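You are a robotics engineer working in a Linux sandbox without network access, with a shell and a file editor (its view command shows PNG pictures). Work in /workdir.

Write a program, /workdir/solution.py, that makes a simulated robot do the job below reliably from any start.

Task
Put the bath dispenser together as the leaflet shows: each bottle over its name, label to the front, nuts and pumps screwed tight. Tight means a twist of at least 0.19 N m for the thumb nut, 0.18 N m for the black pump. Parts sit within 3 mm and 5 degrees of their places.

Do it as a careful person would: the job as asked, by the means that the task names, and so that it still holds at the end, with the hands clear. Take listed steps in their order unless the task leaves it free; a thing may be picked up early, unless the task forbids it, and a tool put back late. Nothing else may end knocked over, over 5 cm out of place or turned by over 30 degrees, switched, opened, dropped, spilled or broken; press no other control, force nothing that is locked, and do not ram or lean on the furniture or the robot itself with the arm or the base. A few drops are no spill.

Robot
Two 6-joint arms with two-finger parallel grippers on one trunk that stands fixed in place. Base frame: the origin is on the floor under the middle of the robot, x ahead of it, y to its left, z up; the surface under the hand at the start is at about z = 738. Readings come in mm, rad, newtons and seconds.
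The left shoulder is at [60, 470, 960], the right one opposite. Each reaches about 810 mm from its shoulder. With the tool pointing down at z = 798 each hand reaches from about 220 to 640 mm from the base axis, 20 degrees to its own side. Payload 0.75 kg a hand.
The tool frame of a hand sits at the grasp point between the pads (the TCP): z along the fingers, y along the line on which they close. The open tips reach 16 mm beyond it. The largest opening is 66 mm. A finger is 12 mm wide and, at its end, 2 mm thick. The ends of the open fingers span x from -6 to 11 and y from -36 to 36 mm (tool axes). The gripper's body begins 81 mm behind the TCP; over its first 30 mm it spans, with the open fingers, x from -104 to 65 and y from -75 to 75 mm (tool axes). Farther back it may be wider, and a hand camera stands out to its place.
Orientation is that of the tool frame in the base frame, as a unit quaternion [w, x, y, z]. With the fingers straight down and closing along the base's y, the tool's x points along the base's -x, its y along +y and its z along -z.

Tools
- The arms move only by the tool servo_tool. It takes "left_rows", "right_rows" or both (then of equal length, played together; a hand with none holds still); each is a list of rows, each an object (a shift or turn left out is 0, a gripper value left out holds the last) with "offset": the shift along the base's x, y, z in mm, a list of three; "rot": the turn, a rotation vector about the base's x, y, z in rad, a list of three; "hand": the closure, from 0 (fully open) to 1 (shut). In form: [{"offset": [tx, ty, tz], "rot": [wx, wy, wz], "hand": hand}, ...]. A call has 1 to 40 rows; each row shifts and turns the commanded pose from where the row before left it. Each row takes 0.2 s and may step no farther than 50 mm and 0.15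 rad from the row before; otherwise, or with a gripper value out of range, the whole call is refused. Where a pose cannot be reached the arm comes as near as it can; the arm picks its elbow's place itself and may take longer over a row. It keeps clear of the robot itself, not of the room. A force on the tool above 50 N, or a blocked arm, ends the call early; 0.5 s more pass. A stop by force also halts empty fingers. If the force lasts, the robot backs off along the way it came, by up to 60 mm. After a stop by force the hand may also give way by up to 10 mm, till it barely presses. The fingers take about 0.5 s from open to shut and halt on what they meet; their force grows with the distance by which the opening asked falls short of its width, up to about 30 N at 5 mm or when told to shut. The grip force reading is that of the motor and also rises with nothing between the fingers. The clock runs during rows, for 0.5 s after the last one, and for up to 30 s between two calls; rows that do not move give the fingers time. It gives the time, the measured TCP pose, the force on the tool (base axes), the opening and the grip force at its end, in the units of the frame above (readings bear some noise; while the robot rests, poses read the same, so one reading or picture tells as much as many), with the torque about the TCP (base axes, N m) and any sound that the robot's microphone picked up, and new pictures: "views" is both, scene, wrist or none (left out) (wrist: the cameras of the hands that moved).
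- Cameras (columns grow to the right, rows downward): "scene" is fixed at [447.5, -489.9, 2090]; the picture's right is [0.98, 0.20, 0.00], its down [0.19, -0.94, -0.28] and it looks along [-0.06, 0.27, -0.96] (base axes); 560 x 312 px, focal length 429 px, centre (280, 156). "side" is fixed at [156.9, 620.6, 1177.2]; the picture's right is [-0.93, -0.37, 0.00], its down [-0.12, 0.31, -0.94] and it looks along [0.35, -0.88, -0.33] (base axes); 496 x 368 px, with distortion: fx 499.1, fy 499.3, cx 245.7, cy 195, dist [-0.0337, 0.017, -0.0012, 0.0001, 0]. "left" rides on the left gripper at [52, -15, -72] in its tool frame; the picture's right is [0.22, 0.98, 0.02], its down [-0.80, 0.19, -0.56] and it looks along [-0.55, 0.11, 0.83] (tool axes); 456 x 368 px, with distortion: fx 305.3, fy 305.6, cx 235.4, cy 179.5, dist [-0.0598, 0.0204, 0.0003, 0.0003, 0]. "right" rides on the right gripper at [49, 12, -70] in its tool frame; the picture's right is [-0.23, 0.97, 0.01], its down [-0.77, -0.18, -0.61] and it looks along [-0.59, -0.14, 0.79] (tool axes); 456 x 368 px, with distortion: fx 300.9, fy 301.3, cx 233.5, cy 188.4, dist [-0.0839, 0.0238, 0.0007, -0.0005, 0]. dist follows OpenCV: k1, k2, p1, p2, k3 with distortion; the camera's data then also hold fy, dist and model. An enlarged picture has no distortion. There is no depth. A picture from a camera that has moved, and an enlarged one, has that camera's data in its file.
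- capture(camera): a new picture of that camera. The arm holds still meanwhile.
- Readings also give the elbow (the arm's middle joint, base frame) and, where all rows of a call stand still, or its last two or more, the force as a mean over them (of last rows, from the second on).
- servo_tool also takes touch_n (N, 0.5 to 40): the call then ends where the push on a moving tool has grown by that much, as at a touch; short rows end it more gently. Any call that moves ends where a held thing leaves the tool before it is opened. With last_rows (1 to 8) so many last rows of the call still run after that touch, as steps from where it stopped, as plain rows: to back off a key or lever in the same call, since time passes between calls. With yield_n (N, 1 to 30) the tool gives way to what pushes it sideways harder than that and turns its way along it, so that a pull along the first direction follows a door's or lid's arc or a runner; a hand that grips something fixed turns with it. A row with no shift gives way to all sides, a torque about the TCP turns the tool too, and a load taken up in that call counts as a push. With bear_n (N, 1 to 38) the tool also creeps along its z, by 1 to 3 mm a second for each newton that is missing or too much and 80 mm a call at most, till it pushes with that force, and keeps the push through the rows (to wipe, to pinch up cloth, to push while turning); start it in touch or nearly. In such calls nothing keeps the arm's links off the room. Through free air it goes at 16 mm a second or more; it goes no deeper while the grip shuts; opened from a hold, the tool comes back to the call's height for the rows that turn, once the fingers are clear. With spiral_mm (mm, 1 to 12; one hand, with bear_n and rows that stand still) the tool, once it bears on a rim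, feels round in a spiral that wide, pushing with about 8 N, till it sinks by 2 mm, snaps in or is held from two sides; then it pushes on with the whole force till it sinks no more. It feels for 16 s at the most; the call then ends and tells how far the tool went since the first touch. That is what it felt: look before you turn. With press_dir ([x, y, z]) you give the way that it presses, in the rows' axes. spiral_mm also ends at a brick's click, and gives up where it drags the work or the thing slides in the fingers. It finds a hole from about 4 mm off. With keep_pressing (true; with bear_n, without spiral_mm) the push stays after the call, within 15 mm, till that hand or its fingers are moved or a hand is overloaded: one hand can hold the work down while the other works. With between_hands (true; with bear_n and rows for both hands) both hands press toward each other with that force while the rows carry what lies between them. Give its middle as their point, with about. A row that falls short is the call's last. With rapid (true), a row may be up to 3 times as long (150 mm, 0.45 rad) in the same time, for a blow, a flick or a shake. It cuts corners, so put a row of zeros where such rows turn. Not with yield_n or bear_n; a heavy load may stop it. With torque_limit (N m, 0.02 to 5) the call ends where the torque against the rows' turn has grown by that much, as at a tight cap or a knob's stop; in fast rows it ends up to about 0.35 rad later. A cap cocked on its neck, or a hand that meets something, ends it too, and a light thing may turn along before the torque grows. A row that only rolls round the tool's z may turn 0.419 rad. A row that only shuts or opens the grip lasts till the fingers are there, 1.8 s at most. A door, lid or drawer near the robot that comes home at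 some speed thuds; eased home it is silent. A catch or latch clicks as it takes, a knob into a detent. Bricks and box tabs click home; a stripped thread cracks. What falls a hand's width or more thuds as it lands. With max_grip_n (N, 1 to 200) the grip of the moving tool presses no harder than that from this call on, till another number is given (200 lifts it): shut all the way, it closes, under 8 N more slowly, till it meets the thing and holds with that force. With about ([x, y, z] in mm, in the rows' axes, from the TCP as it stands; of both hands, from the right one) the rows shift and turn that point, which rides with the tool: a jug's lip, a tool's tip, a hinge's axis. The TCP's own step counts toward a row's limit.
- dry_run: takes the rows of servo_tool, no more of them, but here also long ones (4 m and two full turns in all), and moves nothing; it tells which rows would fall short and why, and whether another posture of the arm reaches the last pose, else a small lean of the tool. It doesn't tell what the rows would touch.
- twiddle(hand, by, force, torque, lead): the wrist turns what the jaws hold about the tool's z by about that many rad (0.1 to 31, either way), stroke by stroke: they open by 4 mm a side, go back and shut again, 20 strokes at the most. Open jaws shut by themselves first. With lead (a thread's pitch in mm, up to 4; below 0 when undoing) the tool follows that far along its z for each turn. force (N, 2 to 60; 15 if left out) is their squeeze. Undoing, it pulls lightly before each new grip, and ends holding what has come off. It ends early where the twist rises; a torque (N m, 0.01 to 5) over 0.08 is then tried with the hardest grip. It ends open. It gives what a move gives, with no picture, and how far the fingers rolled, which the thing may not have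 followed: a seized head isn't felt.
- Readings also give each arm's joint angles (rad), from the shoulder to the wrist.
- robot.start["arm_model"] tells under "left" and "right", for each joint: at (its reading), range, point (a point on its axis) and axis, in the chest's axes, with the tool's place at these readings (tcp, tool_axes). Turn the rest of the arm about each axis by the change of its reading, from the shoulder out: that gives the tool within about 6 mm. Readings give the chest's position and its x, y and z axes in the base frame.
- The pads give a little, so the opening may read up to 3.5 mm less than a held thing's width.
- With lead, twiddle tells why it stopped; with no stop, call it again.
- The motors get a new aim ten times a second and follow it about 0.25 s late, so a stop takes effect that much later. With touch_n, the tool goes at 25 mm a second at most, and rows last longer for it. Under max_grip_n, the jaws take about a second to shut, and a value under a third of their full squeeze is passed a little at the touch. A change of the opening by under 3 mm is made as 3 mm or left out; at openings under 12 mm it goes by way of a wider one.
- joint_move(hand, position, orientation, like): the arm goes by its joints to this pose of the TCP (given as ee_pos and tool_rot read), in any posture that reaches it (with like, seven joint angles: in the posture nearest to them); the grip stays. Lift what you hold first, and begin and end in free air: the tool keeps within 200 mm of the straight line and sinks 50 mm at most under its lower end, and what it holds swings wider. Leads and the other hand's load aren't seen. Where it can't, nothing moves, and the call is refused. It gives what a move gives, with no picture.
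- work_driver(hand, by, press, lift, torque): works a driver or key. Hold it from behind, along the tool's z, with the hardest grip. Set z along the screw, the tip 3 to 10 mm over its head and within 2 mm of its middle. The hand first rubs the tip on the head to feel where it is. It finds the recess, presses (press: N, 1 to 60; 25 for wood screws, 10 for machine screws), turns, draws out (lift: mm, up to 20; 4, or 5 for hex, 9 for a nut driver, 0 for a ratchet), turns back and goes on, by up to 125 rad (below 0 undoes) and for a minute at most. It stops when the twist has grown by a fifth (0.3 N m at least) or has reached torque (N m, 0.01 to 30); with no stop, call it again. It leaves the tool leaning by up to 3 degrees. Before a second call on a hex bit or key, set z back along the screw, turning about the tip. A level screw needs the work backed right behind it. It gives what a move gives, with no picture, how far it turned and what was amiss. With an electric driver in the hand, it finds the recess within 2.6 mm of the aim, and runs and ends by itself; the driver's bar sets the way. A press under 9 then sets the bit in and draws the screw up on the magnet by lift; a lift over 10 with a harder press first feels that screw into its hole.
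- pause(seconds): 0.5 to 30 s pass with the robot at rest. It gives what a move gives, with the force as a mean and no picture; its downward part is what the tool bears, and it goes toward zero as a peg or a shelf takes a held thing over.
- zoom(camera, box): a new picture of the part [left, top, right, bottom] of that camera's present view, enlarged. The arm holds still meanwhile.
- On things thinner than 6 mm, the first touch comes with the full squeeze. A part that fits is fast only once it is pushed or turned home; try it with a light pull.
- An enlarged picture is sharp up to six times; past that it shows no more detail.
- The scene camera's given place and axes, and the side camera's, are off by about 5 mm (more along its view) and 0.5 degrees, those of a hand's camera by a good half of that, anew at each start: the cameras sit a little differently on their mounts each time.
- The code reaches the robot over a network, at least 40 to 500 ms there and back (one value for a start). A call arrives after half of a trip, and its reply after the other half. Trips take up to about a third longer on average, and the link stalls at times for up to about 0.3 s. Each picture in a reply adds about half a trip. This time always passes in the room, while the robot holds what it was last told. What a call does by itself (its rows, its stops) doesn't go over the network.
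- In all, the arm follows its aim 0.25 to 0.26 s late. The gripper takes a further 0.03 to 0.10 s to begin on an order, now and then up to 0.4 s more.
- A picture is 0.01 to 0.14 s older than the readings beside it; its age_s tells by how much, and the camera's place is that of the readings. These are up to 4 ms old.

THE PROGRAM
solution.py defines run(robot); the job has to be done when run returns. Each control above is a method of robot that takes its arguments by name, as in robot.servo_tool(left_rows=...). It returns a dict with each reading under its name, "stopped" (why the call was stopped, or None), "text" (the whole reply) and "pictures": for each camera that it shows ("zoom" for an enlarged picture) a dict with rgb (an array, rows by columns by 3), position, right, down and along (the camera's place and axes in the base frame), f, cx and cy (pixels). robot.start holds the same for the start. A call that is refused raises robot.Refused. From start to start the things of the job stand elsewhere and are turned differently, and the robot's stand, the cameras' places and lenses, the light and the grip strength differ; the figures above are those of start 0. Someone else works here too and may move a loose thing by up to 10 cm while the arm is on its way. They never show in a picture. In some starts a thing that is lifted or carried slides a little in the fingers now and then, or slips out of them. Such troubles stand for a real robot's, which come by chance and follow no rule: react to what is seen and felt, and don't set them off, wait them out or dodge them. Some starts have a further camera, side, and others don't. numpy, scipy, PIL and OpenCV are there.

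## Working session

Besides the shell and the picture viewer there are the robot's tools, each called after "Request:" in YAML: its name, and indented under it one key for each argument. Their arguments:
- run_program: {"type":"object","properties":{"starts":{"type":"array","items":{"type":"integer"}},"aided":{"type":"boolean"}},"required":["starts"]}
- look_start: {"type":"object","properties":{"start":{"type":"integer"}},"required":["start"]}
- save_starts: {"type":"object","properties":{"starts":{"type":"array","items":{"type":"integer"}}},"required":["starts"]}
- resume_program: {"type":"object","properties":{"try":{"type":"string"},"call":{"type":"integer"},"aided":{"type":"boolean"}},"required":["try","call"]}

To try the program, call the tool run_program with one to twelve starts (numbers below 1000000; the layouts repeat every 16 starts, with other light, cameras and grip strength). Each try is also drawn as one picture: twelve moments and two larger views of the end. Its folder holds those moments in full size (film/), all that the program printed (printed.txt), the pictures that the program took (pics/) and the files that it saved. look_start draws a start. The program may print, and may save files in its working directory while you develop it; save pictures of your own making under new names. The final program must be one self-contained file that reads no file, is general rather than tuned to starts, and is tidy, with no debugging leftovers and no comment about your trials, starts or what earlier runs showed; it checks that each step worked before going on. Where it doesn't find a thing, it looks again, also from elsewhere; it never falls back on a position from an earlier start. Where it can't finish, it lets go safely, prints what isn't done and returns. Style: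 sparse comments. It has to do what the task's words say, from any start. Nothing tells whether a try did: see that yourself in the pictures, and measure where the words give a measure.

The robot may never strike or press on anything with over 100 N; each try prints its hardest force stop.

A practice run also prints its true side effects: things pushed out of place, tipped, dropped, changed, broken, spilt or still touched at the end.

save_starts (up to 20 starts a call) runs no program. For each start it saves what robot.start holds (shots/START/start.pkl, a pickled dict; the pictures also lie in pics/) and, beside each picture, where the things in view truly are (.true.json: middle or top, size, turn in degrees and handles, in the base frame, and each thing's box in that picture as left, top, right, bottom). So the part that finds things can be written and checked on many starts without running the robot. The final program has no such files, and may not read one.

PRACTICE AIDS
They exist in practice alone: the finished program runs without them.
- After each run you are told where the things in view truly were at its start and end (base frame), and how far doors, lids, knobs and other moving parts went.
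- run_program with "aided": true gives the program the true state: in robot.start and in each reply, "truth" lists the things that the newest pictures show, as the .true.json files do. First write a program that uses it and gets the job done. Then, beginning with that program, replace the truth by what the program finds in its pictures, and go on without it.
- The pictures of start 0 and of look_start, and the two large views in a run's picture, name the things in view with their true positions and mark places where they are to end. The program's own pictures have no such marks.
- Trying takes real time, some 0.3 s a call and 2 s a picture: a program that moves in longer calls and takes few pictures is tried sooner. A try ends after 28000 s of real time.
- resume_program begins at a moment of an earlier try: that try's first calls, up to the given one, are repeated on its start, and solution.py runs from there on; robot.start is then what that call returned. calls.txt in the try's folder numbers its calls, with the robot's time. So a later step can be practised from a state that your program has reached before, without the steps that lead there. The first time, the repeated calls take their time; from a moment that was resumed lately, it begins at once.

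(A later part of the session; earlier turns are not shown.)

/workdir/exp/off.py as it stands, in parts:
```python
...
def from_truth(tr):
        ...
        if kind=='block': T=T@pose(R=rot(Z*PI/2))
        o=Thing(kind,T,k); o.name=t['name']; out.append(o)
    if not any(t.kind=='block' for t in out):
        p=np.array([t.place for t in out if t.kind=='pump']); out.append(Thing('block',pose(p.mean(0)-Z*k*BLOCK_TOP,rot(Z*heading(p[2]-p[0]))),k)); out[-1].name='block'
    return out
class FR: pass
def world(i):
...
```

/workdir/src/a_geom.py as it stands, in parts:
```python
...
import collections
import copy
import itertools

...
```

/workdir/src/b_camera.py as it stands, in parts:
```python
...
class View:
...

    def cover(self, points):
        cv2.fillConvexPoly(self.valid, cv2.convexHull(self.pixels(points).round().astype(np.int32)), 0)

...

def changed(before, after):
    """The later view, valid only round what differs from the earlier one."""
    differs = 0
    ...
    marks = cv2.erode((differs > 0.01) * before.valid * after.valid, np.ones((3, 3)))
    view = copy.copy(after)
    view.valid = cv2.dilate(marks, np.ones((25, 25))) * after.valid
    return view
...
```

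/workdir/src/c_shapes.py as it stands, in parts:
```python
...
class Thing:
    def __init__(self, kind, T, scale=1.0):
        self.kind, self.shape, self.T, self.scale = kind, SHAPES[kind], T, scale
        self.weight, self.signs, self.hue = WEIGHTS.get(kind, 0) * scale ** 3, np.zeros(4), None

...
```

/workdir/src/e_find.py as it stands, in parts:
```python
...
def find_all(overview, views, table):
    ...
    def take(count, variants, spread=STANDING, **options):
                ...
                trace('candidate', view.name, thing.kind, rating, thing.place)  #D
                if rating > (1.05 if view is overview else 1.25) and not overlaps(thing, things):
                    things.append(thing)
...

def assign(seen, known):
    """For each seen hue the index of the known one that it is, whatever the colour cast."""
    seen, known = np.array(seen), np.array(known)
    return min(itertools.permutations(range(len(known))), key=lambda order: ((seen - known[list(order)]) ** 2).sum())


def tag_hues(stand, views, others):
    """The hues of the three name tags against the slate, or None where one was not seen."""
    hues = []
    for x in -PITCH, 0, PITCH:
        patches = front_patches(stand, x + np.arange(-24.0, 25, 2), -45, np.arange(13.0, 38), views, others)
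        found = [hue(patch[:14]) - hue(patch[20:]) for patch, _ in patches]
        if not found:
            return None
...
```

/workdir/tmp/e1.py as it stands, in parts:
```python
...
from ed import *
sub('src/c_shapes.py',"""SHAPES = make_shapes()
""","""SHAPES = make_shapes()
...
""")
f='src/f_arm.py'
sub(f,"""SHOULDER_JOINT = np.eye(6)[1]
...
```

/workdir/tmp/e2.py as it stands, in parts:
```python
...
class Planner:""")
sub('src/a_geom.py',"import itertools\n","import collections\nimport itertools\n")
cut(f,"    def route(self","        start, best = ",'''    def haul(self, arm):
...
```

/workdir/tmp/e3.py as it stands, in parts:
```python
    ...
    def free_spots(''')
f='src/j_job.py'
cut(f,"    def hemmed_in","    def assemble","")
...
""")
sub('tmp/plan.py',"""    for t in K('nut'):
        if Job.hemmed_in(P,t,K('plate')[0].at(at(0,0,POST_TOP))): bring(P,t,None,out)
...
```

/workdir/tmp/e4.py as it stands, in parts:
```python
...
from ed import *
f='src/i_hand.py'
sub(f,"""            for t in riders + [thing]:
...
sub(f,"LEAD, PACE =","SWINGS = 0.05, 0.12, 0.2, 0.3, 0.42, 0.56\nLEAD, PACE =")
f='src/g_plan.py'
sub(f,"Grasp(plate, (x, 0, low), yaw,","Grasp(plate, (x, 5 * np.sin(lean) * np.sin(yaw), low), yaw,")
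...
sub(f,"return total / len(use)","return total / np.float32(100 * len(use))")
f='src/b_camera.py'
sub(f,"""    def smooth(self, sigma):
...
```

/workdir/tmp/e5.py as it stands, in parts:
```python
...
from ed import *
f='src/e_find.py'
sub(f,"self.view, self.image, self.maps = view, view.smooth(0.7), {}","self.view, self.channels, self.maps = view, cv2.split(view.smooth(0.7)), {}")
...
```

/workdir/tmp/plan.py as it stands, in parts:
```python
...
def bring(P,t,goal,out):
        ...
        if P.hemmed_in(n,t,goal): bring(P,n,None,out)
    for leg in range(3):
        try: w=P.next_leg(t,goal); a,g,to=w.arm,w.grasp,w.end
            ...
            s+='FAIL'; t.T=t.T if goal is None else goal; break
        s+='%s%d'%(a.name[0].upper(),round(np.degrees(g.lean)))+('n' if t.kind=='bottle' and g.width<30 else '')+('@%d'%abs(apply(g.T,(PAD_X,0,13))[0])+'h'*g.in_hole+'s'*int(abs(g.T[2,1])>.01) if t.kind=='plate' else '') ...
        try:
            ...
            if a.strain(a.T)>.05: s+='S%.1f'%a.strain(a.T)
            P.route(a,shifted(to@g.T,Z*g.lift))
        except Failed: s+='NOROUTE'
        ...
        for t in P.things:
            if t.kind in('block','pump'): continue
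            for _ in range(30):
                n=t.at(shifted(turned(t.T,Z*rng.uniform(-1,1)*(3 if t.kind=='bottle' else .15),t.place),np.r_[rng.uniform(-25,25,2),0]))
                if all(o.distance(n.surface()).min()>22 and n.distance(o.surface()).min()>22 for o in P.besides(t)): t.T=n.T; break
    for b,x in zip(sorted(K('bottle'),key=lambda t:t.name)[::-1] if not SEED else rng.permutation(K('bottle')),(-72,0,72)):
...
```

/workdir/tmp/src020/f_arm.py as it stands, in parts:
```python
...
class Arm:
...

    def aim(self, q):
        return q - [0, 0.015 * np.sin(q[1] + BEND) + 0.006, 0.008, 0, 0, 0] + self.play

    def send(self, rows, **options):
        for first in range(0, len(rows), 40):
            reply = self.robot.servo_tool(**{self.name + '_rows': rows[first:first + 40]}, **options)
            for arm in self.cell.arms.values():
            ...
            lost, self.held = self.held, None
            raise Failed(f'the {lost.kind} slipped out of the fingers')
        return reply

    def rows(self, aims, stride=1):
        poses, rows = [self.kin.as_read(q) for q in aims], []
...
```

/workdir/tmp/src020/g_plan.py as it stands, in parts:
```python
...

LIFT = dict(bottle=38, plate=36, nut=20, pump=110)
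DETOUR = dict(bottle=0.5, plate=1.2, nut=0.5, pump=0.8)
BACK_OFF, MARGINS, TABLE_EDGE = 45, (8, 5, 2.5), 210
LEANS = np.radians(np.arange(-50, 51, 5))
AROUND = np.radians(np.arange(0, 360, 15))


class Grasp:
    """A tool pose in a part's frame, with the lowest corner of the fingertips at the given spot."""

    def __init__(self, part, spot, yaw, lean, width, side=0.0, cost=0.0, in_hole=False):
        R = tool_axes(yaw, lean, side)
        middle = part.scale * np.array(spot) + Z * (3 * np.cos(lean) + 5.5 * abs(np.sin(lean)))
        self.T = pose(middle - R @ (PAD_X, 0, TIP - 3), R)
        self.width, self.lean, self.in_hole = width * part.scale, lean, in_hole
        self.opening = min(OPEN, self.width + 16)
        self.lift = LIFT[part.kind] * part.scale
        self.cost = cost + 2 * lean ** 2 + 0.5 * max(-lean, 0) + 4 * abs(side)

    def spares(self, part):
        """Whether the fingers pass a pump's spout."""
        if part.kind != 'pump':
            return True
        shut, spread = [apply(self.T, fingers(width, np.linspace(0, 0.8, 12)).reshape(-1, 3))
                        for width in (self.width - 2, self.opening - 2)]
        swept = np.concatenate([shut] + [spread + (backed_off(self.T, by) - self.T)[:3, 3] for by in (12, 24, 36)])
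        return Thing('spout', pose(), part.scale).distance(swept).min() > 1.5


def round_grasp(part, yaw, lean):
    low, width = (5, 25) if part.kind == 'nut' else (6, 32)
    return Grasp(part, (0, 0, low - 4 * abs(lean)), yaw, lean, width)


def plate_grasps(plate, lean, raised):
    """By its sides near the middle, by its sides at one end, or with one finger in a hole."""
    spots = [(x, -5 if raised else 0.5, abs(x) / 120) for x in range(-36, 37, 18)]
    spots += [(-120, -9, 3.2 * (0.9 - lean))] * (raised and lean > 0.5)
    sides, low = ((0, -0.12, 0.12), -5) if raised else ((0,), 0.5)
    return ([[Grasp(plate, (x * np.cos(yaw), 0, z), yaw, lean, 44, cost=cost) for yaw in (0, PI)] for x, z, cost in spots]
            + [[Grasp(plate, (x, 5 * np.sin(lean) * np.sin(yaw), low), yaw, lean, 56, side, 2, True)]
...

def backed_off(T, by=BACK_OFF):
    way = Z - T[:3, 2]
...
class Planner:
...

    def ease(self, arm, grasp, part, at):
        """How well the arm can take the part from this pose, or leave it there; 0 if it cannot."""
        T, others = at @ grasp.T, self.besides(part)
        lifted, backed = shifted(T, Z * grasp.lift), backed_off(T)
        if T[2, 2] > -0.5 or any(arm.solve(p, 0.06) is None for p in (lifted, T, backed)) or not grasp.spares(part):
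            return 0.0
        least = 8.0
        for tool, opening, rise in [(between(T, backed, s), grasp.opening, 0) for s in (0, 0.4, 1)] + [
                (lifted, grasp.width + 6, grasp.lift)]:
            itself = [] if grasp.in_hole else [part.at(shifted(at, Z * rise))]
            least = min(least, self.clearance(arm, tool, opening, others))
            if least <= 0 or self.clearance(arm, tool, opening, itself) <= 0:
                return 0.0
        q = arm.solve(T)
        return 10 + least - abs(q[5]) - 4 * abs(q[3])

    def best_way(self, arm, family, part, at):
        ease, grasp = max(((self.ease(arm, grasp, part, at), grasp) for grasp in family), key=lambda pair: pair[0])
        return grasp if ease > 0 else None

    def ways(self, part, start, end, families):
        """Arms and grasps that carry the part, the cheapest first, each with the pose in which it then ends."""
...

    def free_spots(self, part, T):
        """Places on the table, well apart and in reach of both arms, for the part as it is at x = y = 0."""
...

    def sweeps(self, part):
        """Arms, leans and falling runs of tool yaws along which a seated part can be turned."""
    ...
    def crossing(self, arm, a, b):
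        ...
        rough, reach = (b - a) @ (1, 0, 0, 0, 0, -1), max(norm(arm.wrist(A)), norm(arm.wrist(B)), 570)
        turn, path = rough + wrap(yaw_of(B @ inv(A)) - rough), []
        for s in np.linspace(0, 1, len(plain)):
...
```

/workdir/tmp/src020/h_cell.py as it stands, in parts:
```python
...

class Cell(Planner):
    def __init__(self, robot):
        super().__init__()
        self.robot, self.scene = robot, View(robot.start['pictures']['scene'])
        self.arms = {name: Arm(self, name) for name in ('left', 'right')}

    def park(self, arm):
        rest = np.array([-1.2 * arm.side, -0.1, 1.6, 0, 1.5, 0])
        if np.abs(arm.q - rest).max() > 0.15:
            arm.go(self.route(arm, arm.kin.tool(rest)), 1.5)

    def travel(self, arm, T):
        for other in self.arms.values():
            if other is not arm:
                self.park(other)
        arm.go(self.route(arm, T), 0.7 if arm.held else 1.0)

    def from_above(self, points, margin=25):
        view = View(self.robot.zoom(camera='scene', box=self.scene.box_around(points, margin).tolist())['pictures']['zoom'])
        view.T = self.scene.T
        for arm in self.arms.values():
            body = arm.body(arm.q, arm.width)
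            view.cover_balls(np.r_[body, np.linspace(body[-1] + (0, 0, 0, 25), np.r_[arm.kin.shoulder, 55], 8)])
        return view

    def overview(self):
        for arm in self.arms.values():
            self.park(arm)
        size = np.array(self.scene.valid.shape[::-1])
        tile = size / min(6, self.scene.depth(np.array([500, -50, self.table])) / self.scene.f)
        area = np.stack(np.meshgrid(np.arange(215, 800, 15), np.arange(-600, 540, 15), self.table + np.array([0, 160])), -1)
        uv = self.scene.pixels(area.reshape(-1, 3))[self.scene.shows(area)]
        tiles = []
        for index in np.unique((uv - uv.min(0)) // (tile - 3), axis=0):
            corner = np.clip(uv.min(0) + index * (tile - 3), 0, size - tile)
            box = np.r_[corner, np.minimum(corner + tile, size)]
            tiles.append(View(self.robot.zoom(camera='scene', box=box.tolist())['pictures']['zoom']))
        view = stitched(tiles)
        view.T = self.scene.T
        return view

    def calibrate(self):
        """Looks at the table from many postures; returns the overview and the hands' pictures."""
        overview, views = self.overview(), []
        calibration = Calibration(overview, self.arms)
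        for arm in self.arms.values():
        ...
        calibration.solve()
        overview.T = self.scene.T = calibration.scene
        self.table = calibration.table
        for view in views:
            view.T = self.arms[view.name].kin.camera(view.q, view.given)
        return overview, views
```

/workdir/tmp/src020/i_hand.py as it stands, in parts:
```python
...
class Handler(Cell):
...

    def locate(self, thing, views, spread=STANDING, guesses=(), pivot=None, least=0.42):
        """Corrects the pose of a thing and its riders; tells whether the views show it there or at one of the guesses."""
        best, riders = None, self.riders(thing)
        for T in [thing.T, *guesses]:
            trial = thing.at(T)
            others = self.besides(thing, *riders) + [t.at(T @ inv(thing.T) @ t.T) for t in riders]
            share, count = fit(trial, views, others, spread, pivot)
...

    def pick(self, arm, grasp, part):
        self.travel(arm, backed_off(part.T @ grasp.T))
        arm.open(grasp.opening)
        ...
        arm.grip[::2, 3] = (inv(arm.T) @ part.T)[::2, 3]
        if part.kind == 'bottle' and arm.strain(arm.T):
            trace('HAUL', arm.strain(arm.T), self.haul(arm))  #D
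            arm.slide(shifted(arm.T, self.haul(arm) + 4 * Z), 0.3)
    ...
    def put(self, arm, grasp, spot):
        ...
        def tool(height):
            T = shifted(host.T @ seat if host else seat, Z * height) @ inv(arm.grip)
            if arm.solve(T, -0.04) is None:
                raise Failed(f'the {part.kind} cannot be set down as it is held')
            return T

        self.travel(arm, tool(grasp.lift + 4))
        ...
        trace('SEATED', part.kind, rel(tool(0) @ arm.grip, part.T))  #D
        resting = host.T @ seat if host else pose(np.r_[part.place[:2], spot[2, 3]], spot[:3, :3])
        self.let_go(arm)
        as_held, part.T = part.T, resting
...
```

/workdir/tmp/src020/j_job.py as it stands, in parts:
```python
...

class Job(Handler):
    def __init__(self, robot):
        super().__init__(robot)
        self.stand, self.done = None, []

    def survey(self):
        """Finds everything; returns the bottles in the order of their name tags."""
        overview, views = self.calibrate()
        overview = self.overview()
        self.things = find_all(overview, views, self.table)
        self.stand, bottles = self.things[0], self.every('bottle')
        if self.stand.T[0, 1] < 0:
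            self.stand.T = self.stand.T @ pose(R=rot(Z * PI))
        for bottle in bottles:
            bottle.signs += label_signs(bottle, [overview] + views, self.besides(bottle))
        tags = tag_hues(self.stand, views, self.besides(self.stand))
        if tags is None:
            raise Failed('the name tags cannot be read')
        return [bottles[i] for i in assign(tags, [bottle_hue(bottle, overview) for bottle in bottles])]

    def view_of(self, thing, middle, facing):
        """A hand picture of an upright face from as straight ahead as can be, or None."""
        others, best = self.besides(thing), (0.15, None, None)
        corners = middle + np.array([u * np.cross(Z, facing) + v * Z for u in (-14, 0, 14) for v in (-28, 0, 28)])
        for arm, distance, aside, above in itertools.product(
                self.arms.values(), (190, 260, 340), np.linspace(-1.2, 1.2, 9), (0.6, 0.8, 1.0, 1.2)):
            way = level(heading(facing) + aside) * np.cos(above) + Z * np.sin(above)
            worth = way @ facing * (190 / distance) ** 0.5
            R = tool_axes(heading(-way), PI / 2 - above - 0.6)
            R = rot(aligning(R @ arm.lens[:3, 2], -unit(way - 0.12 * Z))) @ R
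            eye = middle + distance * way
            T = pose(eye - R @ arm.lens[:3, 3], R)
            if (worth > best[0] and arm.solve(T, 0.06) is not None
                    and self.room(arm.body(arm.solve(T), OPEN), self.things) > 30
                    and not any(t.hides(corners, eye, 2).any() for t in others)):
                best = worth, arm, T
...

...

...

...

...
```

```bash
cd /workdir && python3 - <<'E'
import sys; sys.path[:0]=['tmp']
from ed import *
sub('src/e_find.py',"(1.05 if view is overview else 1.25)","(0.95 if view is overview else 1.15)")
cut('src/g_plan.py',"LIFT = dict","def backed_off",'''LIFT = dict(bottle=38, plate=36, nut=20, pump=110)
DETOUR = dict(bottle=0.5, plate=1.2, nut=0.5, pump=0.8)
BACK_OFF, MARGINS, TABLE_EDGE = 45, (8, 5, 2.5), 210
LEANS = np.radians(np.arange(-50, 51, 5))
AROUND = np.radians(np.arange(0, 360, 15))


def upright(thing):
    return tilt_of(thing.T) < 0.12


class Grasp:
    """A tool pose in a part's frame, with the lowest corner of the fingertips at the given spot."""

    def __init__(self, part, spot, yaw, lean, width, side=0.0, cost=0.0, in_hole=False, drags=False):
        R = tool_axes(yaw, lean, side)
        middle = part.scale * np.array(spot) + Z * (3 * np.cos(lean) + 5.5 * abs(np.sin(lean)))
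        self.T = pose(middle - R @ (PAD_X, 0, TIP - 3), R)
        self.width, self.lean, self.in_hole = width * part.scale, lean, in_hole
        self.opening = min(OPEN, self.width + 16)
        self.lift = 0 if drags else LIFT[part.kind] * part.scale
        self.cost = cost + 2 * lean ** 2 + 0.5 * max(-lean, 0) + 4 * abs(side)

    def spares(self, part):
        """Whether the fingers pass a pump's spout."""
        if part.kind != 'pump':
            return True
        T = part.T @ self.T
        shut, spread = [apply(T, fingers(width, np.linspace(0, 0.8, 12)).reshape(-1, 3))
                        for width in (self.width - 2, self.opening - 2)]
        swept = np.concatenate([shut] + [spread + (backed_off(T, by) - T)[:3, 3] for by in (12, 24, 36)])
        return Thing('spout', part.T, part.scale).distance(swept).min() > 1.5


def round_grasp(part, yaw, lean):
    low, width = (5, 25) if part.kind == 'nut' else (6, 32)
    return Grasp(part, (0, 0, low - 4 * abs(lean)), yaw, lean, width)


def lying_grasp(part, yaw, lean):
    z, width = dict(bottle=(62, 50), nut=(10, 25), pump=(9, 32))[part.kind]
    grasp = Grasp(part, (0, 0, 0), yaw, lean, width)
    grasp.T[:3, 3] = Z * z * part.scale - grasp.T[:3, :3] @ (PAD_X, 0, TIP - 2.5 - 5 * np.sin(lean) ** 4)
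    grasp.cost = 4 * wrap(lean, PI / 4) ** 2 + 0.6 * np.cos(lean) ** 2
    return grasp


def plate_grasps(plate, lean, raised):
    """By its sides near the middle, or at one end with a finger in the hole."""
    sides, low = ((0, -0.12, 0.12), -5) if raised else ((0,), 0.5)
    return ([[Grasp(plate, (x * np.cos(yaw), 0, low), yaw, lean, 44, cost=abs(x) / 120) for yaw in (0, PI)]
             for x in (0, -16, 16, -26, 26, -36, 36, -44, 44)]
            + [[Grasp(plate, (x, 5 * np.sin(lean) * np.sin(yaw), low), yaw, lean, 56, side, 2, in_hole=True)]
               for x, yaw, side in itertools.product((-111, 111), (-PI / 2, PI / 2), sides) if abs(lean) < 0.65])


def grasps(part, raised=False):
    """Families of grasps that the part's symmetry makes alike."""
    if part.kind == 'plate':
        return [family for lean in LEANS for family in plate_grasps(part, lean, raised)]
    yaws = np.radians(np.arange(0, 360, 5))
    if tilt_of(part.T) > 0.6:
        leans = np.radians(np.outer((1, -1), (0, 20, 35, 45, 55, 65, 78, 90, 102, 115, 125, 135, 145))).flat
        if part.kind == 'bottle':
            return [[lying_grasp(part, yaw, lean)] for lean in leans for yaw in AROUND[::6]]
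        return [[lying_grasp(part, yaw, lean) for yaw in yaws] for lean in leans]
    if part.kind == 'bottle':
        return ([[Grasp(part, (0, 0, 82), yaw, lean, 50)] for yaw in AROUND[::6] for lean in np.r_[LEANS, 0.96, 1.05, 1.13]]
                + [[Grasp(part, (0, 0, 112), yaw, lean, 23, cost=3)] for yaw in AROUND for lean in np.r_[LEANS, 0.96, 1.05]])
    return [[round_grasp(part, yaw, lean) for yaw in yaws] for lean in LEANS]


''')
cut('src/g_plan.py',"    def ease(","    def best_way",'''    def ease(self, arm, grasp, part, at):
        """How well the arm can take the part from this pose, or leave it there; 0 if it cannot."""
        T, others = at @ grasp.T, self.besides(part)
        if T[2, 2] > -0.4 or abs(T[2, 1]) > 0.6:
            return 0.0
        lifted, backed = shifted(T, Z * grasp.lift), backed_off(T)
        if any(arm.solve(p, 0.06) is None for p in (lifted, T, backed)) or not grasp.spares(part.at(at)):
            return 0.0
        if apply(T, fingers(grasp.opening))[..., 2].min() < self.table - (7 if part.kind == 'plate' else 2):
            return 0.0
        least = 8.0
        for tool, opening, rise in [(between(T, backed, s), grasp.opening, 0) for s in (0, 0.4, 1)] + [
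                (T, grasp.width + 6, 0), (lifted, grasp.width + 6, grasp.lift)]:
            itself = [] if grasp.in_hole else [part.at(shifted(at, Z * rise))]
            least = min(least, self.clearance(arm, tool, opening, others))
            if least <= 0 or self.clearance(arm, tool, opening, itself) <= 0:
                return 0.0
        q = arm.solve(T)
        return 50 + least - abs(q[5]) - 4 * abs(q[3]) - 60 * abs(T[2, 1])

''')
cut('src/g_plan.py',"    def free_spots(","    def sweeps",'''    def free_spots(self, part, R):
        """Poses on the table for the part turned as R, well apart and in reach of both arms."""
        spots = np.array([[x, y, 0] for x in range(275, 441, 15) for y in range(-210, 211, 15)])
        model = part.resting(R, self.table)
        points = model.surface()
        points = (spots[:, None] + points[::len(points) // 30]).reshape(-1, 3)
        room = np.min([t.distance(points) for t in self.besides(part)] + [points[:, 0] - TABLE_EDGE], 0)
        room = room.reshape(len(spots), -1).min(1)
        far = np.max([norm((spots - arm.kin.shoulder)[:, :2]) for arm in self.arms.values()], 0)
        chosen = []
        for i in np.argsort(np.maximum(far, 560) - 2 * np.minimum(room, 70)):
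            if room[i] > 28 and all(norm(spots[i] - other) > 60 for other in chosen):
                chosen.append(spots[i])
        return [shifted(model.T, spot) for spot in chosen[:5]]

    def stopovers(self, part, lying=False):
        """Poses in which a part can be left to be taken anew, the best first."""
        if lying:
            up = heading(part.T[2])
            R, step = rot(-Y * PI / 2) @ rot(Z * (wrap(up, PI / 2) * (part.kind == 'bottle') - up)), 1
        elif part.kind == 'pump':
            necks = [pose(t.point(Z * PUMP_SET)) for t in self.every('bottle')]
            return [T for T in necks if all(t is part or norm(T[:3, 3] - t.place) > 30 for t in self.every('pump'))]
        else:
            R, step = np.eye(3), dict(bottle=2, plate=1, nut=24)[part.kind]
        spots = [self.free_spots(part, rot(Z * yaw) @ R) for yaw in AROUND[::step]]
        return [T for row in itertools.zip_longest(*spots) for T in row if T is not None]

    def next_leg(self, part, goal):
        """The next leg of a part's way to its goal; with no goal, or if it has fallen, to where it can stand."""
        families = grasps(part, part.place[2] > self.table + 9)
        for self.margin in MARGINS:
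            plans = self.plans(part, families, goal) if goal is not None and upright(part) else self.rightings(part, families)
            if not plans and part.kind == 'plate':
                plans = self.drags(part, families)
            if plans:
                return min(plans, key=lambda plan: plan[0])[1]
        raise Failed(f'the {part.kind} is out of reach')

    def way(self, part, start, end, families):
        return next(self.ways(part, start, end, families), None)

    def plans(self, part, families, goal):
        """Costs and first legs of ways to the goal, straight or by a stopover."""
        straight, detour = self.way(part, part.T, goal, [f for f in families if not f[0].in_hole]), DETOUR[part.kind]
        plans = [(straight.cost, straight)] if straight else []
        if straight and straight.cost < detour:
            return plans
        firsts = self.usable(part, part.T, families, 20)
        lasts = self.usable(part, goal, [f for f in grasps(part) if not f[0].in_hole], 30)
        for rank, spot in enumerate(self.stopovers(part)):
            first = self.way(part, part.T, spot, firsts)
            last = first and self.way(part, first.end, goal, lasts)
            if last:
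                turn = norm(rotvec(last.end @ inv(first.end))) + norm(rotvec(part.T @ inv(first.end)))
                plans.append((detour + 0.4 * first.cost + last.cost + 0.02 * turn + 0.002 * rank, first))
            if len(plans) > 24:
                break
        return plans

    def rightings(self, part, families):
        """Costs and first legs of ways that stand the part up, if need be after laying it down another way."""
        def legs(start, spots, count):
            usable = self.usable(part, start, families, 40)
            ways = filter(None, (self.way(part, start, spot, usable) for spot in spots))
            return [(way.cost + 0.004 * rank + 0.3 * abs(way.arm.kin.joints(way.end @ way.grasp.T)[3]), way)
                    for rank, way in enumerate(itertools.islice(ways, count))]

        spots = self.stopovers(part)
        plans = legs(part.T, spots, 24)
        if not plans and part.kind != 'plate' and not upright(part):
            for cost, first in legs(part.T, self.stopovers(part, lying=True), 24):
                plans += [(cost + more + 0.3 * abs(last.arm.kin.joints(first.end @ last.grasp.T)[3]), first)
                          for more, last in legs(first.end, spots, 2)]
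        return plans

    def drags(self, plate, families):
        """Costs and legs of short pulls by one end that bring the plate within reach."""
        rest, raised, plans = self.every('rest')[0], plate.place[2] > self.table + 9, []
        ends = [[Grasp(plate, (-x * np.cos(yaw), 0, -2 if raised else 0.5), yaw, lean, 44, drags=True)]
                for x, yaw, lean in itertools.product((100, 124), (0, PI), LEANS)]
        for shift, swivel in itertools.product(range(-96, 97, 12), (0, -0.1, 0.1)):
            moved = plate.at(turned(plate.T, Z * swivel, plate.place) @ pose(X * shift))
            if (not raised or abs(rest.local(moved.place)[0]) < 42) and all(
                    t.distance(moved.surface()).min() > 6 for t in self.besides(plate, rest)):
                first = self.way(plate, plate.T, moved.T, ends)
                last = first and self.way(plate, moved.T, moved.T, families)
                if last:
                    plans.append((0.4 * first.cost + last.cost + 0.01 * abs(shift) + 2 * abs(swivel), first))
        return plans

''')
sub('src/g_plan.py',"wrap(yaw_of(B @ inv(A)) - rough)","wrap(twist_of(B @ inv(A)) - rough)")
sub('tmp/plan.py',"+'h'*g.in_hole","+'h'*g.in_hole+('D%d'%norm(to[:3,3]-t.place))*(g.lift==0)")
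sub('tmp/plan.py',"for leg in range(3)","for leg in range(4)")
sub('tmp/plan.py',"            P.route(a,shifted","            if g.lift: P.route(a,shifted")
sub('tmp/plan.py',"if t.kind in('block','pump'): continue","if t.kind in('block','pump','rest'): continue")
sub('tmp/plan.py',"for o in P.besides(t)): t.T=n.T; break","for o in P.besides(t) if o.kind!='rest'):\n                    if t.kind=='plate': K('rest')[0].T=n.T@inv(t.T)@K('rest')[0].T\n                    t.T=n.T; break")
sub('exp/off.py',"        o=Thing(kind,T,k); o.name","        if kind=='rest': T[2,3]=t['foot_top_z'][1]\n        o=Thing(kind,T,k if kind!='rest' else t['size'][0]/114); o.name")
sub('exp/off.py',"    return out\n","    if not any(t.kind=='rest' for t in out): out.append(Thing('rest',[t for t in out if t.kind=='plate'][0].T,1.05))\n    return out\n")
E
python3 build.py - ; ONLY=b tmp/par.sh tmp/plan.py
```

```text
0 bo:L35H60R0 bo:R0 bo:L0R0 pl:R10@35 10s
1 bo:L50H60R20 bo:L0R0 bo:L0R0 pl:R35@26S0.1 9s
2 bo:L-40 bo:L20 bo:L25R0 pl:FAIL 15s
3 bo:R25 bo:L0R5 bo:L0R0 pl:R30@34 10s
4 bo:L15 bo:L15R20 bo:L15R-5 pl:L25@127D47L35@36S0.3 12s
5 bo:L-25H59R5 bo:L0R0 bo:L0R0 pl:R5@105hR0@0 14s
6 bo:L0 bo:L50H10L15 bo:L0R30 pl:R-30@105h!!S0.1L20@0 17s
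7 bo:L0L35 bo:L-35 bo:L0R10 pl:L35@108hR25@15 20s
8 bo:L10R0 bo:L35H100R0 bo:L20R0 pl:R10@26 9s
9 bo:L15R15 bo:L0R10 bo:L45H60R0 pl:R25@27 12s
10 bo:L10 bo:L-30 bo:L0R5 pl:L35@116hR20@0 10s
11 bo:L40 bo:L35R20 bo:L0R0 pl:R10@122D35R25@43 15s
12 bo:L0R0 bo:L15R0 bo:R50S0.7R0 nu:R20 pl:R0@33 20s
13 bo:L-35H50L10 bo:L5R5 bo:L0R0 pl:R-15@0S0.1R-5@0 12s
14 bo:L0R15 bo:L55nH60S1.0R0 bo:R10 nu:R10 pl:R20@24R0@0 21s
15 bo:L0 bo:L15 bo:L0R0 pl:FAIL 12s
```

```bash
cd /workdir && cat > tmp/pl8.py <<'E'
import sys; sys.path[:0]=['/workdir/exp']
from off import *
for i in map(int,sys.argv[1:]):
    P=world(i); S=P.every('stand')[0]; at=lambda *p: pose(S.point(p),S.T[:3,:3])
    for b,x in zip(P.every('bottle'),(-72,0,72)): b.T=at(x,0,FLOOR)
    pl=P.every('plate')[0]
    for P.margin in (8,2.5):
        F=[[Grasp(pl,(x,5*np.sin(l)*np.sin(y),-5),y,l,56,s,2,in_hole=True)] for x in(-111,111) for y in(-PI/2,PI/2) for s in(0,-.12,.12) for l in LEANS]
        W=list(P.ways(pl,pl.T,pl.T,F)); so=P.stopovers(pl)
        print(i,P.margin,len(so),[('%s%d/%.2f:%d'%(w.arm.name[0],round(np.degrees(w.grasp.lean)),w.grasp.T[2,1],sum(P.way(pl,pl.T,T,[w.family]) is not None for T in so))) for w in W])
        E=[[Grasp(pl,(-x*np.cos(y),0,-2),y,l,44,s,drags=True)] for x in (124,) for y in(0,PI) for l in LEANS for s in (0,.15,-.15,.3,-.3)]
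        print('  ends',['%s%d/%.2f'%(w.arm.name[0],round(np.degrees(w.grasp.lean)),w.grasp.T[2,1]) for w in P.ways(pl,pl.T,pl.T,E)][:8])
E
python3 tmp/pl8.py 2 15 6
```

```text
2 8 63 ['r45/0.00:19', 'r40/0.00:22', 'r-40/0.00:21', 'r40/0.09:0', 'r-40/-0.09:0', 'r35/0.10:0', 'r-35/-0.10:0']
  ends []
2 2.5 63 ['r45/0.00:19', 'r40/0.00:22', 'r-40/0.00:21', 'r40/0.09:0', 'r-40/-0.09:0', 'r35/0.10:0', 'r-35/-0.10:0']
  ends []
15 8 67 []
  ends ['l15/0.14', 'l20/0.14', 'l25/0.14', 'l30/0.13', 'l0/0.30', 'l5/0.29', 'l10/0.29', 'l15/0.29']
15 2.5 67 []
  ends ['l15/0.14', 'l20/0.14', 'l25/0.14', 'l30/0.13', 'l0/0.30', 'l5/0.29', 'l10/0.29', 'l15/0.29']
6 8 57 ['r40/-0.09:0', 'r45/-0.08:0', 'r-40/0.09:0']
  ends []
6 2.5 57 ['r-30/0.00:18', 'r40/-0.09:0', 'r45/-0.08:0', 'r-40/0.09:0']
  ends []
```

```bash
cd /workdir && python3 - <<'E'
import sys; sys.path[:0]=['tmp']
from ed import *
cut('src/g_plan.py',"def plate_grasps","def grasps",'''def plate_grasps(plate, lean, raised):
    """By its sides near the middle, or at one end with a finger in the hole."""
    sides, low, steep = (0, -0.13, 0.13) if raised else (0,), -5 if raised else 0.5, max(abs(lean) - 0.45, 0)
    spots = [(x, 0) for x in (0, -16, 16, -26, 26, 36, -44, 44)] + [(-36, by * side) for side in sides for by in (1, 2)]
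    return ([[Grasp(plate, (x * np.cos(yaw), 0, low), yaw, lean, 44, side, abs(x) / 120 + 1.8 * (side != 0)) for yaw in (0, PI)]
             for x, side in dict.fromkeys(spots)]
            + [[Grasp(plate, (x, 5 * np.sin(lean) * np.sin(yaw), max(low, 8 * steep - 5)), yaw, lean, 56, side,
                      2 + 12 * steep ** 2, in_hole=True)]
               for x, yaw, side in itertools.product((-111, 111), (-PI / 2, PI / 2), sides) if steep < 0.3])


''')
sub('src/g_plan.py',"self.width, self.lean, self.in_hole = width * part.scale, lean, in_hole","self.width, self.lean, self.in_hole, self.exact = width * part.scale, lean, in_hole, not (in_hole or side)")
sub('src/g_plan.py',"[f for f in families if not f[0].in_hole]","[f for f in families if f[0].exact]")
sub('src/g_plan.py',"[f for f in grasps(part) if not f[0].in_hole]","[f for f in grasps(part) if f[0].exact]")
sub('src/g_plan.py',"        if apply(T, fingers(grasp.opening))[..., 2].min() < self.table - (7 if part.kind == 'plate' else 2):","        if part.kind != 'plate' and apply(T, fingers(grasp.opening))[..., 2].min() < self.table - 2:")
sub('src/g_plan.py',"""lean, 44, drags=True)]
                for x, yaw, lean in itertools.product((100, 124), (0, PI), LEANS)]""","""lean, 44, side, drags=True)]
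                for x, yaw, lean, side in itertools.product((100, 124), (0, PI), LEANS, (0, -0.15, 0.15) if raised else (0,))]
        ends = self.usable(plate, plate.T, ends, 20)""")
sub('src/g_plan.py',"(0, -0.1, 0.1))","(0, -0.1, 0.1, -0.2, 0.2))")
E
python3 build.py - ; ONLY=x tmp/par.sh tmp/plan.py | tr '\n' '|'; echo; for s in 1 2; do SEED=$s ONLY=bnp tmp/par.sh tmp/plan.py > tmp/seed$s.txt; grep -E "FAIL|STUCK|NOROUTE|Error" tmp/seed$s.txt; done
```

```text
0 pl:R10@35 1s|1 pl:R35@26S0.1 1s|2 pl:R40@110hS0.4R15@25 4s|3 pl:R30@34 1s|4 pl:L25@127D47L35@36S0.3 7s|5 pl:R5@105hR0@0 7s|6 pl:R40@105hsL20@0 4s|7 pl:L35@108hR25@15 8s|8 pl:R10@26 1s|9 pl:R25@27 1s|10 pl:L35@116hR20@0 4s|11 pl:R5@109hsR20@0 4s|12 nu:R20 pl:R0@33 10s|13 pl:R-15@0S0.1R-5@0 7s|14 nu:R10 pl:R20@24R0@0 12s|15 pl:L15@114D48sL25@33 7s|
2 bo:L20 bo:L20 bo:L30R10 pl:FAIL nu:R5L5(18L8) nu:R0(7R0) pu:R50(10L15) pu:R35(9LR40) pu:R20(8R35) 28s
3 bo:R25 bo:L0R5 bo:L0R0 pl:FAIL nu:R30(20L25) nu:R0(7R0) pu:R30(8LR35) pu:R15(6R15) pu:R0(3R0) 30s
7 bo:L-30 bo:L0R30 bo:L0R10 pl:L30@108hR25@15 nu:R5L15(20L20) nu:FAIL(12R8) pu:R45(11LR40) pu:R35(11R40) pu:R20(9R20) 60s
2 bo:L35 bo:L20 bo:L0R0 pl:FAIL nu:R0L10(18L15) nu:R20(7R0) pu:R45(7L40) pu:R30(8LR40) pu:R10(7R15) 33s
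6 bo:L0 bo:L50H40L10 bo:L-25 pl:FAIL nu:R0L0(7L0) nu:R10(20R15) pu:R35(3L0) pu:R40(6L30) pu:R30(9R40) 40s
7 bo:L25 bo:L0R25 bo:L0R5 pl:L30@108hR20@15 nu:R30L10(17L15) nu:FAIL(7R0) pu:R45(7L40) pu:R30(12LR35) pu:R15(6R15) 50s
```

```bash
cd /workdir && python3 - <<'E'
import sys; sys.path[:0]=['tmp']
from ed import *
# ---- arm
sub('src/f_arm.py',"""    def send(self, rows, **options):
""","""    def send(self, rows, **options):
        width = self.width
""")
sub('src/f_arm.py',"""            raise Failed(f'the {lost.kind} slipped out of the fingers')
""","""            raise Failed(f'the {lost.kind} slipped out of the fingers')
        if self.held and self.width < width - 8:
            raise Failed(f'the {self.held.kind} slid through the fingers')
""")
sub('src/f_arm.py',"""    def aim(self, q):""","""    def bulk(self, q):
        \"\"\"Balls that cover the whole arm.\"\"\"
        body = self.body(q, self.width)
        return np.r_[body, np.linspace(body[-1] + (0, 0, 0, 25), np.r_[self.kin.shoulder, 55], 8)]

    def aim(self, q):""")
# ---- cell
cut('src/h_cell.py',"class Cell(","    def calibrate(",'''class Cell(Planner):
    def __init__(self, robot):
        super().__init__()
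        self.robot, self.scene = robot, View(robot.start['pictures']['scene'])
        self.arms = {name: Arm(self, name) for name in ('left', 'right')}

    def area(self):
        grid = np.meshgrid(np.arange(215, 800, 15), np.arange(-600, 540, 15), self.table + np.array([0, 160]))
        return np.stack(grid, -1).reshape(-1, 3)

    def park(self, arm):
        """Swings the arm out to where it hides the least of the table."""
        def shown(q):
            view = View(self.robot.start['pictures']['scene'])
            view.cover_balls(arm.bulk(q))
            return view.shows(self.area()).mean() - 0.05 * abs(q[0]) + 0.05 * q[1]

        rest = max((np.array([-out * arm.side, lift, 1.5 - lift, 0, 1.5, 0])
                    for out in (1.2, 1.55, 1.85) for lift in (-0.1, -0.5)), key=shown)
        if np.abs(arm.q - rest).max() > 0.15:
            arm.go(self.route(arm, arm.kin.tool(rest)), 1.5)

    def travel(self, arm, T):
        for other in self.arms.values():
            if other is not arm:
                self.park(other)
        arm.go(self.route(arm, T), 0.7 if arm.held else 1.0)

    def scene_part(self, box):
        view = View(self.robot.zoom(camera='scene', box=box.tolist())['pictures']['zoom'])
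        view.T = self.scene.T
        for arm in self.arms.values():
            view.cover_balls(arm.bulk(arm.q))
        return view

    def from_above(self, points):
        return self.scene_part(self.scene.box_around(points, 25))

    def overview(self):
        for arm in self.arms.values():
            self.park(arm)
        size = np.array(self.scene.valid.shape[::-1])
        tile = size / min(6, self.scene.depth(np.array([500, -50, self.table])) / self.scene.f)
        uv = self.scene.pixels(self.area())[self.scene.shows(self.area())]
        corners = np.clip(uv.min(0) + np.unique((uv - uv.min(0)) // (tile - 3), axis=0) * (tile - 3), 0, size - tile)
        return stitched([self.scene_part(np.r_[corner, np.minimum(corner + tile, size)]) for corner in corners])

    def view_of(self, thing, points, facing):
        """A hand picture of some points of a thing, as nearly from the given side as can be, or None."""
        others, middle, best = self.besides(thing), points.mean(0), (0.15, None, None)
        nearest = np.clip(np.ptp(points, axis=0).max(), 180, 270)
        for arm, distance, aside, above in itertools.product(
                self.arms.values(), nearest + np.array([0, 70, 150]), np.linspace(-1.2, 1.2, 9), (0.6, 0.8, 1.0, 1.2)):
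            way = level(heading(facing) + aside) * np.cos(above) + Z * np.sin(above)
            worth = way @ unit(facing) * (nearest / distance) ** 0.5
            R = tool_axes(heading(-way), PI / 2 - above - 0.6)
            R = rot(aligning(R @ arm.lens[:3, 2], -unit(way + 0.2 * Z))) @ R
            eye = middle + distance * way
            T = pose(eye - R @ arm.lens[:3, 3], R)
            if worth > best[0] and arm.solve(T, 0.06) is not None and self.room(arm.body(arm.solve(T), OPEN), self.things) > 30:
                worth *= (1 - np.any([t.hides(points, eye, 1) for t in others], 0).mean()) ** 4
                best = max(best, (worth, arm, T), key=lambda option: option[0])
        _, arm, T = best
        if arm is None:
            return None
        self.travel(arm, T)
        arm.open()
        return arm.picture(points, 25)

''')
# ---- handler
sub('src/i_hand.py',"def locate(self, thing, views, spread=STANDING,","def locate(self, thing, views, spread=None,")
sub('src/i_hand.py',"""        best, riders = None, self.riders(thing)
""","""        best, riders = None, self.riders(thing)
        if spread is None:
            spread, pivot = (STANDING, None) if tilt_of(thing.T) < 0.008 else (LOOSE, pose(thing.middle()))
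""")
cut('src/i_hand.py',"    def pick(","        self.travel(arm, backed_off(part.T","    def take(self, arm, grasp, part):\n")
sub('src/i_hand.py',"""        if part.kind == 'bottle' and arm.strain(arm.T):
""","""
    def drag(self, arm, grasp, spot):
        part, rest = arm.held, self.every('rest')[0]
        pulled_along = spot @ inv(part.T) @ rest.T
        arm.slide(shifted(spot @ inv(arm.grip), Z), 0.15)
        self.let_go(arm)
        part.T = pose(np.r_[part.place[:2], spot[2, 3]], rot(Z * yaw_of(part.T)))
        if not self.look(arm, part, guesses=[turned(part.T, Z * by, (spot @ grasp.T)[:3, 3]) for by in (-0.04, 0.04)]):
            raise Failed('the plate did not follow')
        self.look(arm, rest, guesses=[pulled_along], least=0.3)

    def lift(self, arm, grasp):
        if arm.held.kind == 'bottle' and arm.strain(arm.T):
""")
sub('src/i_hand.py',"""            if arm.solve(T, -0.04) is None:
                raise Failed(f'the {part.kind} cannot be set down as it is held')
            return T
""","""            if arm.solve(T, -0.04) is not None:
                return T
            if host:
                raise Failed(f'the {part.kind} cannot be set down as it is held')
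            return shifted(spot @ grasp.T, Z * height)
""")
sub('src/i_hand.py',"""        resting = host.T @ seat if host else pose(np.r_[part.place[:2], spot[2, 3]], spot[:3, :3])
""","""        resting = host.T @ seat if host else shifted(spot, (part.middle() - part.at(spot).middle()) * (X + Y))
""")
# ---- job
cut('src/j_job.py',"class Job","    def seat(",'''class Job(Handler):
    def __init__(self, robot):
        super().__init__(robot)
        self.stand, self.reference, self.done = None, None, []

    def survey(self):
        """Finds everything; returns the bottles in the order of their name tags."""
        views = self.calibrate()
        self.reference = overview = self.overview()
        self.things = find_all(overview, views, self.table)
        self.stand, bottles = self.things[0], self.every('bottle')
        if self.stand.T[0, 1] < 0:
            self.stand.T = self.stand.T @ pose(R=rot(Z * PI))
        for bottle in bottles:
            bottle.hue = bottle_hue(bottle, overview)
            bottle.signs += label_signs(bottle, [overview] + views, self.besides(bottle))
        return [bottles[i] for i in assign([self.tag(x, views) for x in (-PITCH, 0, PITCH)], [t.hue for t in bottles])]

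    def front_view(self, thing, T, middle, half):
        corners = middle + np.array([[u, 0, v] for u in (-1, 0, 1) for v in (-1, 0, 1)]) * half
        return self.view_of(thing, thing.at(T).point(corners), -T[:3, 1])

    def tag(self, x, views):
        for _ in range(2):
            found = tag_hues(self.stand, x, filter(None, views), self.besides(self.stand))
            if found:
                return np.median(found, axis=0)
            views = [self.front_view(self.stand, self.stand.T, (x, -46, 25), (24, 0, 12))]
        return np.full(3, np.nan)

    def face(self, bottle, surely):
        """Turns the bottle's frame so that the label is its front; looks at its sides while in doubt."""
        unseen = [0, 1, 2, 3]
        while unseen and (surely or np.diff(np.sort(bottle.signs))[-1] < 0.25):
            quarter = max(unseen, key=lambda i: bottle.signs[i])
            unseen.remove(quarter)
            view = self.front_view(bottle, bottle.T @ pose(R=rot(Z * quarter * PI / 2)), (0, -25, 66), (14, 0, 28))
            if view:
                signs = label_signs(bottle, [view], self.besides(bottle))
                bottle.signs = np.clip(bottle.signs, -1, 1) + signs
                surely = surely and signs[quarter] < 0
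            trace('face', quarter, bool(view), bottle.signs)  #D
        quarter = int(bottle.signs.argmax())
        bottle.T, bottle.signs = bottle.T @ pose(R=rot(Z * quarter * PI / 2)), np.roll(bottle.signs, -quarter)

    def searches(self, part, overview):
        """Views in which to seek a part, the parts of them that count, and the heights at which it may be."""
        last_seen = part.place
        yield overview, changed(self.reference, overview, [part.surface(), part.at(part.noted).surface()]), (0, 40, 80, 120)
        yield overview, overview, (0, 120)
        patch = np.array([[x, y, self.table + 5] for x in range(-120, 121, 40) for y in range(-120, 121, 40)])
        for spot in sorted(itertools.product((330, 560), range(-440, 441, 220), (0,)), key=lambda p: norm(p - last_seen))[:6]:
            for side in -1, 1:
                view = self.view_of(part, patch + spot, np.array([-0.1, 0.4 * side, 1]))
                if view:
                    yield view, view, (0, 40)

    def seek(self, part, overview, others):
        """Finds a part that has moved or fallen, and makes sure of its pose from close by."""
        tracker = Tracker(part, others, self.table)
        for view, searched, heights in self.searches(part, overview):
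            for lead in itertools.islice(tracker.leads(view, searched, heights), 2 if view is overview else 1):
                believed, part.T = part.T, lead[0].T
                points = np.concatenate([thing.core()[::9] for thing in lead[:4]])
                views = [view, *filter(None, [self.view_of(part, points, np.array([-0.5, side, 1])) for side in (-0.6, 0.6)])]
                rating, T = tracker.settled(lead, views)
                trace('REFOUND', part.kind, rating, len(views), part.at(T).middle(), np.degrees(tilt_of(T)), tracker.gap(part.at(T))); note(part, T, lead, views, others)  #D
                part.T = T if rating > 0.4 else believed
                if part.T is T:
                    part.signs = np.zeros(4)
                    return
        raise Failed(f'the {part.kind} cannot be found')

    def refresh(self, suspect=None):
        """Checks from above that the loose things are where they were, and finds those that are not."""
        def strayed(thing):
            now, before = thing.at(thing.T), thing.at(thing.T)
            (share, count), (former, _) = [fit(t, [view], self.besides(thing), STANDING)
                                           for t, view in ((now, overview), (before, self.reference))]
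            trace('check', thing.kind, share, former, rel(thing.T, now.T))  #D
            return count > 25 and (share < max(0.75 * former, 0.22) or norm(now.surface() - thing.surface()).max() > 4)

        overview = self.overview()
        for host in self.every('stand') + self.every('block'):
            if strayed(host):
                variants = [host.at(pose(Z * host.place[2], rot(Z * by) @ host.T[:3, :3])) for by in np.arange(-0.6, 0.6, 0.025)]
                guesses = [t.T for _, t in Finder(overview, self.table).search(variants, 4)]
                self.locate(host, [overview], guesses=guesses, least=0.25)
        lost = [t for t in self.besides(*self.done) if t is suspect or t.kind in LIFT and strayed(t)]
        for part in list(lost):
            self.seek(part, overview, self.besides(*lost))
            lost.remove(part)
        self.reference = overview
        for thing in self.things:
            thing.noted = thing.T

''')
cut('src/j_job.py',"    def recover(","    def make_way(",'''    def carry(self, part, way):
        """One leg; after trouble, what is still held goes back to where it came from."""
        arm, grasp = way.arm, way.grasp
        self.take(arm, grasp, part)
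        if not grasp.lift:
            return self.drag(arm, grasp, way.end)
        origin = part.T
        try:
            self.lift(arm, grasp)
            self.put(arm, grasp, way.end)
        except Failed as trouble:
            trace('TROUBLE in carry', trouble)  #D
            if arm.held:
                self.put(arm, grasp, origin)
            raise

    def release(self):
        """Sets down what is still held and takes the hands off."""
        for arm in self.arms.values():
            with contextlib.suppress(Failed, self.robot.Refused):
                if arm.held:
                    arm.lower(self.table)
            with contextlib.suppress(Failed, self.robot.Refused):
                if arm.held or arm.T[2, 3] < self.table + 200:
                    self.let_go(arm)

    def bring(self, part, plan):
        """Carries a part till the plan has no further leg; after trouble it looks at everything anew."""
        stale, suspect = True, None
        for _ in range(12):
            try:
                if stale:
                    self.refresh(suspect)
                way = plan()
                if way is None:
                    return
                trace('LEG', part.kind, way.arm.name, 'lean', np.degrees(way.grasp.lean), 'w', way.grasp.width, apply(way.grasp.T, (PAD_X, 0, 13)), part.place, way.end[:3, 3], 'tilt', np.degrees([tilt_of(part.T), tilt_of(way.end)]).round(), 'margin', self.margin)  #D
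                self.carry(part, way)
                stale = False
            except (Failed, self.robot.Refused) as trouble:
                print('Trying again:', trouble)
                trace('TROUBLE', trouble); spy(part.place, 100)  #D
                self.release()
                stale, suspect = True, part
        raise Failed(f'the {part.kind} could not be fitted')

''')
cut('src/j_job.py',"def run(",None,'''def run(robot):
    job = Job(robot)
    try:
        job.assemble()
        print('The dispenser is assembled.')
    except (Failed, robot.Refused) as trouble:
        print(f'Not done: {trouble}. Still to be fitted:', ', '.join(ORDER[len(job.done):]))
        job.release()
    for arm in job.arms.values():
        with contextlib.suppress(Failed, robot.Refused):
            job.park(arm)
''')
sub('src/j_job.py',"class Job(Handler):","ORDER = ['bottle'] * 3 + ['plate'] + ['nut'] * 2 + ['pump'] * 3\n\n\nclass Job(Handler):")
sub('src/a_geom.py',"import copy\n","import contextlib\nimport copy\n")
sub('src/h_cell.py',"returns the overview and the hands' pictures","returns the hands' pictures")
sub('src/h_cell.py',"""        overview, views = self.overview(), []
        calibration = Calibration(overview, self.arms)""","""        calibration, views = Calibration(self.overview(), self.arms), []""")
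sub('src/h_cell.py',"""        overview.T = self.scene.T = calibration.scene
        self.table = calibration.table""","""        self.scene.T, self.table = calibration.scene, calibration.table""")
sub('src/h_cell.py',"return overview, views","return views")
sub('src/c_shapes.py',"self.weight, self.signs, self.hue = WEIGHTS.get(kind, 0) * scale ** 3, np.zeros(4), None","self.weight, self.signs, self.hue, self.noted = WEIGHTS.get(kind, 0) * scale ** 3, np.zeros(4), None, T")
sub('src/b_camera.py','''def changed(before, after):
    """The later view, valid only round what differs from the earlier one."""''','''def changed(before, after, also):
    """The later view, valid only round what differs from the earlier one and round some sets of points."""''')
sub('src/b_camera.py',"""    view = copy.copy(after)
""","""    for points in also:
        cv2.fillConvexPoly(marks, after.hull(points), 1)
    view = copy.copy(after)
""")
sub('src/b_camera.py',"""    def cover(self, points):
        cv2.fillConvexPoly(self.valid, cv2.convexHull(self.pixels(points).round().astype(np.int32)), 0)""","""    def hull(self, points):
        return cv2.convexHull(self.pixels(points).round().astype(np.int32))

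    def cover(self, points):
        cv2.fillConvexPoly(self.valid, self.hull(points), 0)""")
cut('src/e_find.py',"def assign(",None,'''def assign(seen, known):
    """For each seen hue the index of the known one that it is; one may be unseen."""
    seen, known = np.array(seen), np.array(known)
    if np.isnan(seen[:, 0]).sum() > 1:
        raise Failed('the name tags cannot be read')
    return min(itertools.permutations(range(len(known))), key=lambda order: np.nansum((seen - known[list(order)]) ** 2))


def tag_hues(stand, x, views, others):
    """The hue of a name tag against the slate, from each view that shows it."""
    patches = front_patches(stand, x + np.arange(-24.0, 25, 2), -45, np.arange(13.0, 38), views, others)
    return [hue(patch[:14]) - hue(patch[20:]) for patch, _ in patches]
''')
E
python3 - <<'E'
import sys; sys.path[:0]=['/workdir/exp','/workdir/tmp']
import os; os.system('cd /workdir; python3 build.py -')
from off import *
P=world(0)
for a in P.arms.values():
    v=View(a.optics); v.T=a.lens
    print(v.pixels(fingers(66)[:,:10].mean(1)).round(), v.centre)
E
```

```text
[[350. 179.]
 [150. 138.]] [234.9 179. ]
[[339. 119.]
 [133. 161.]] [233.  187.9]
```

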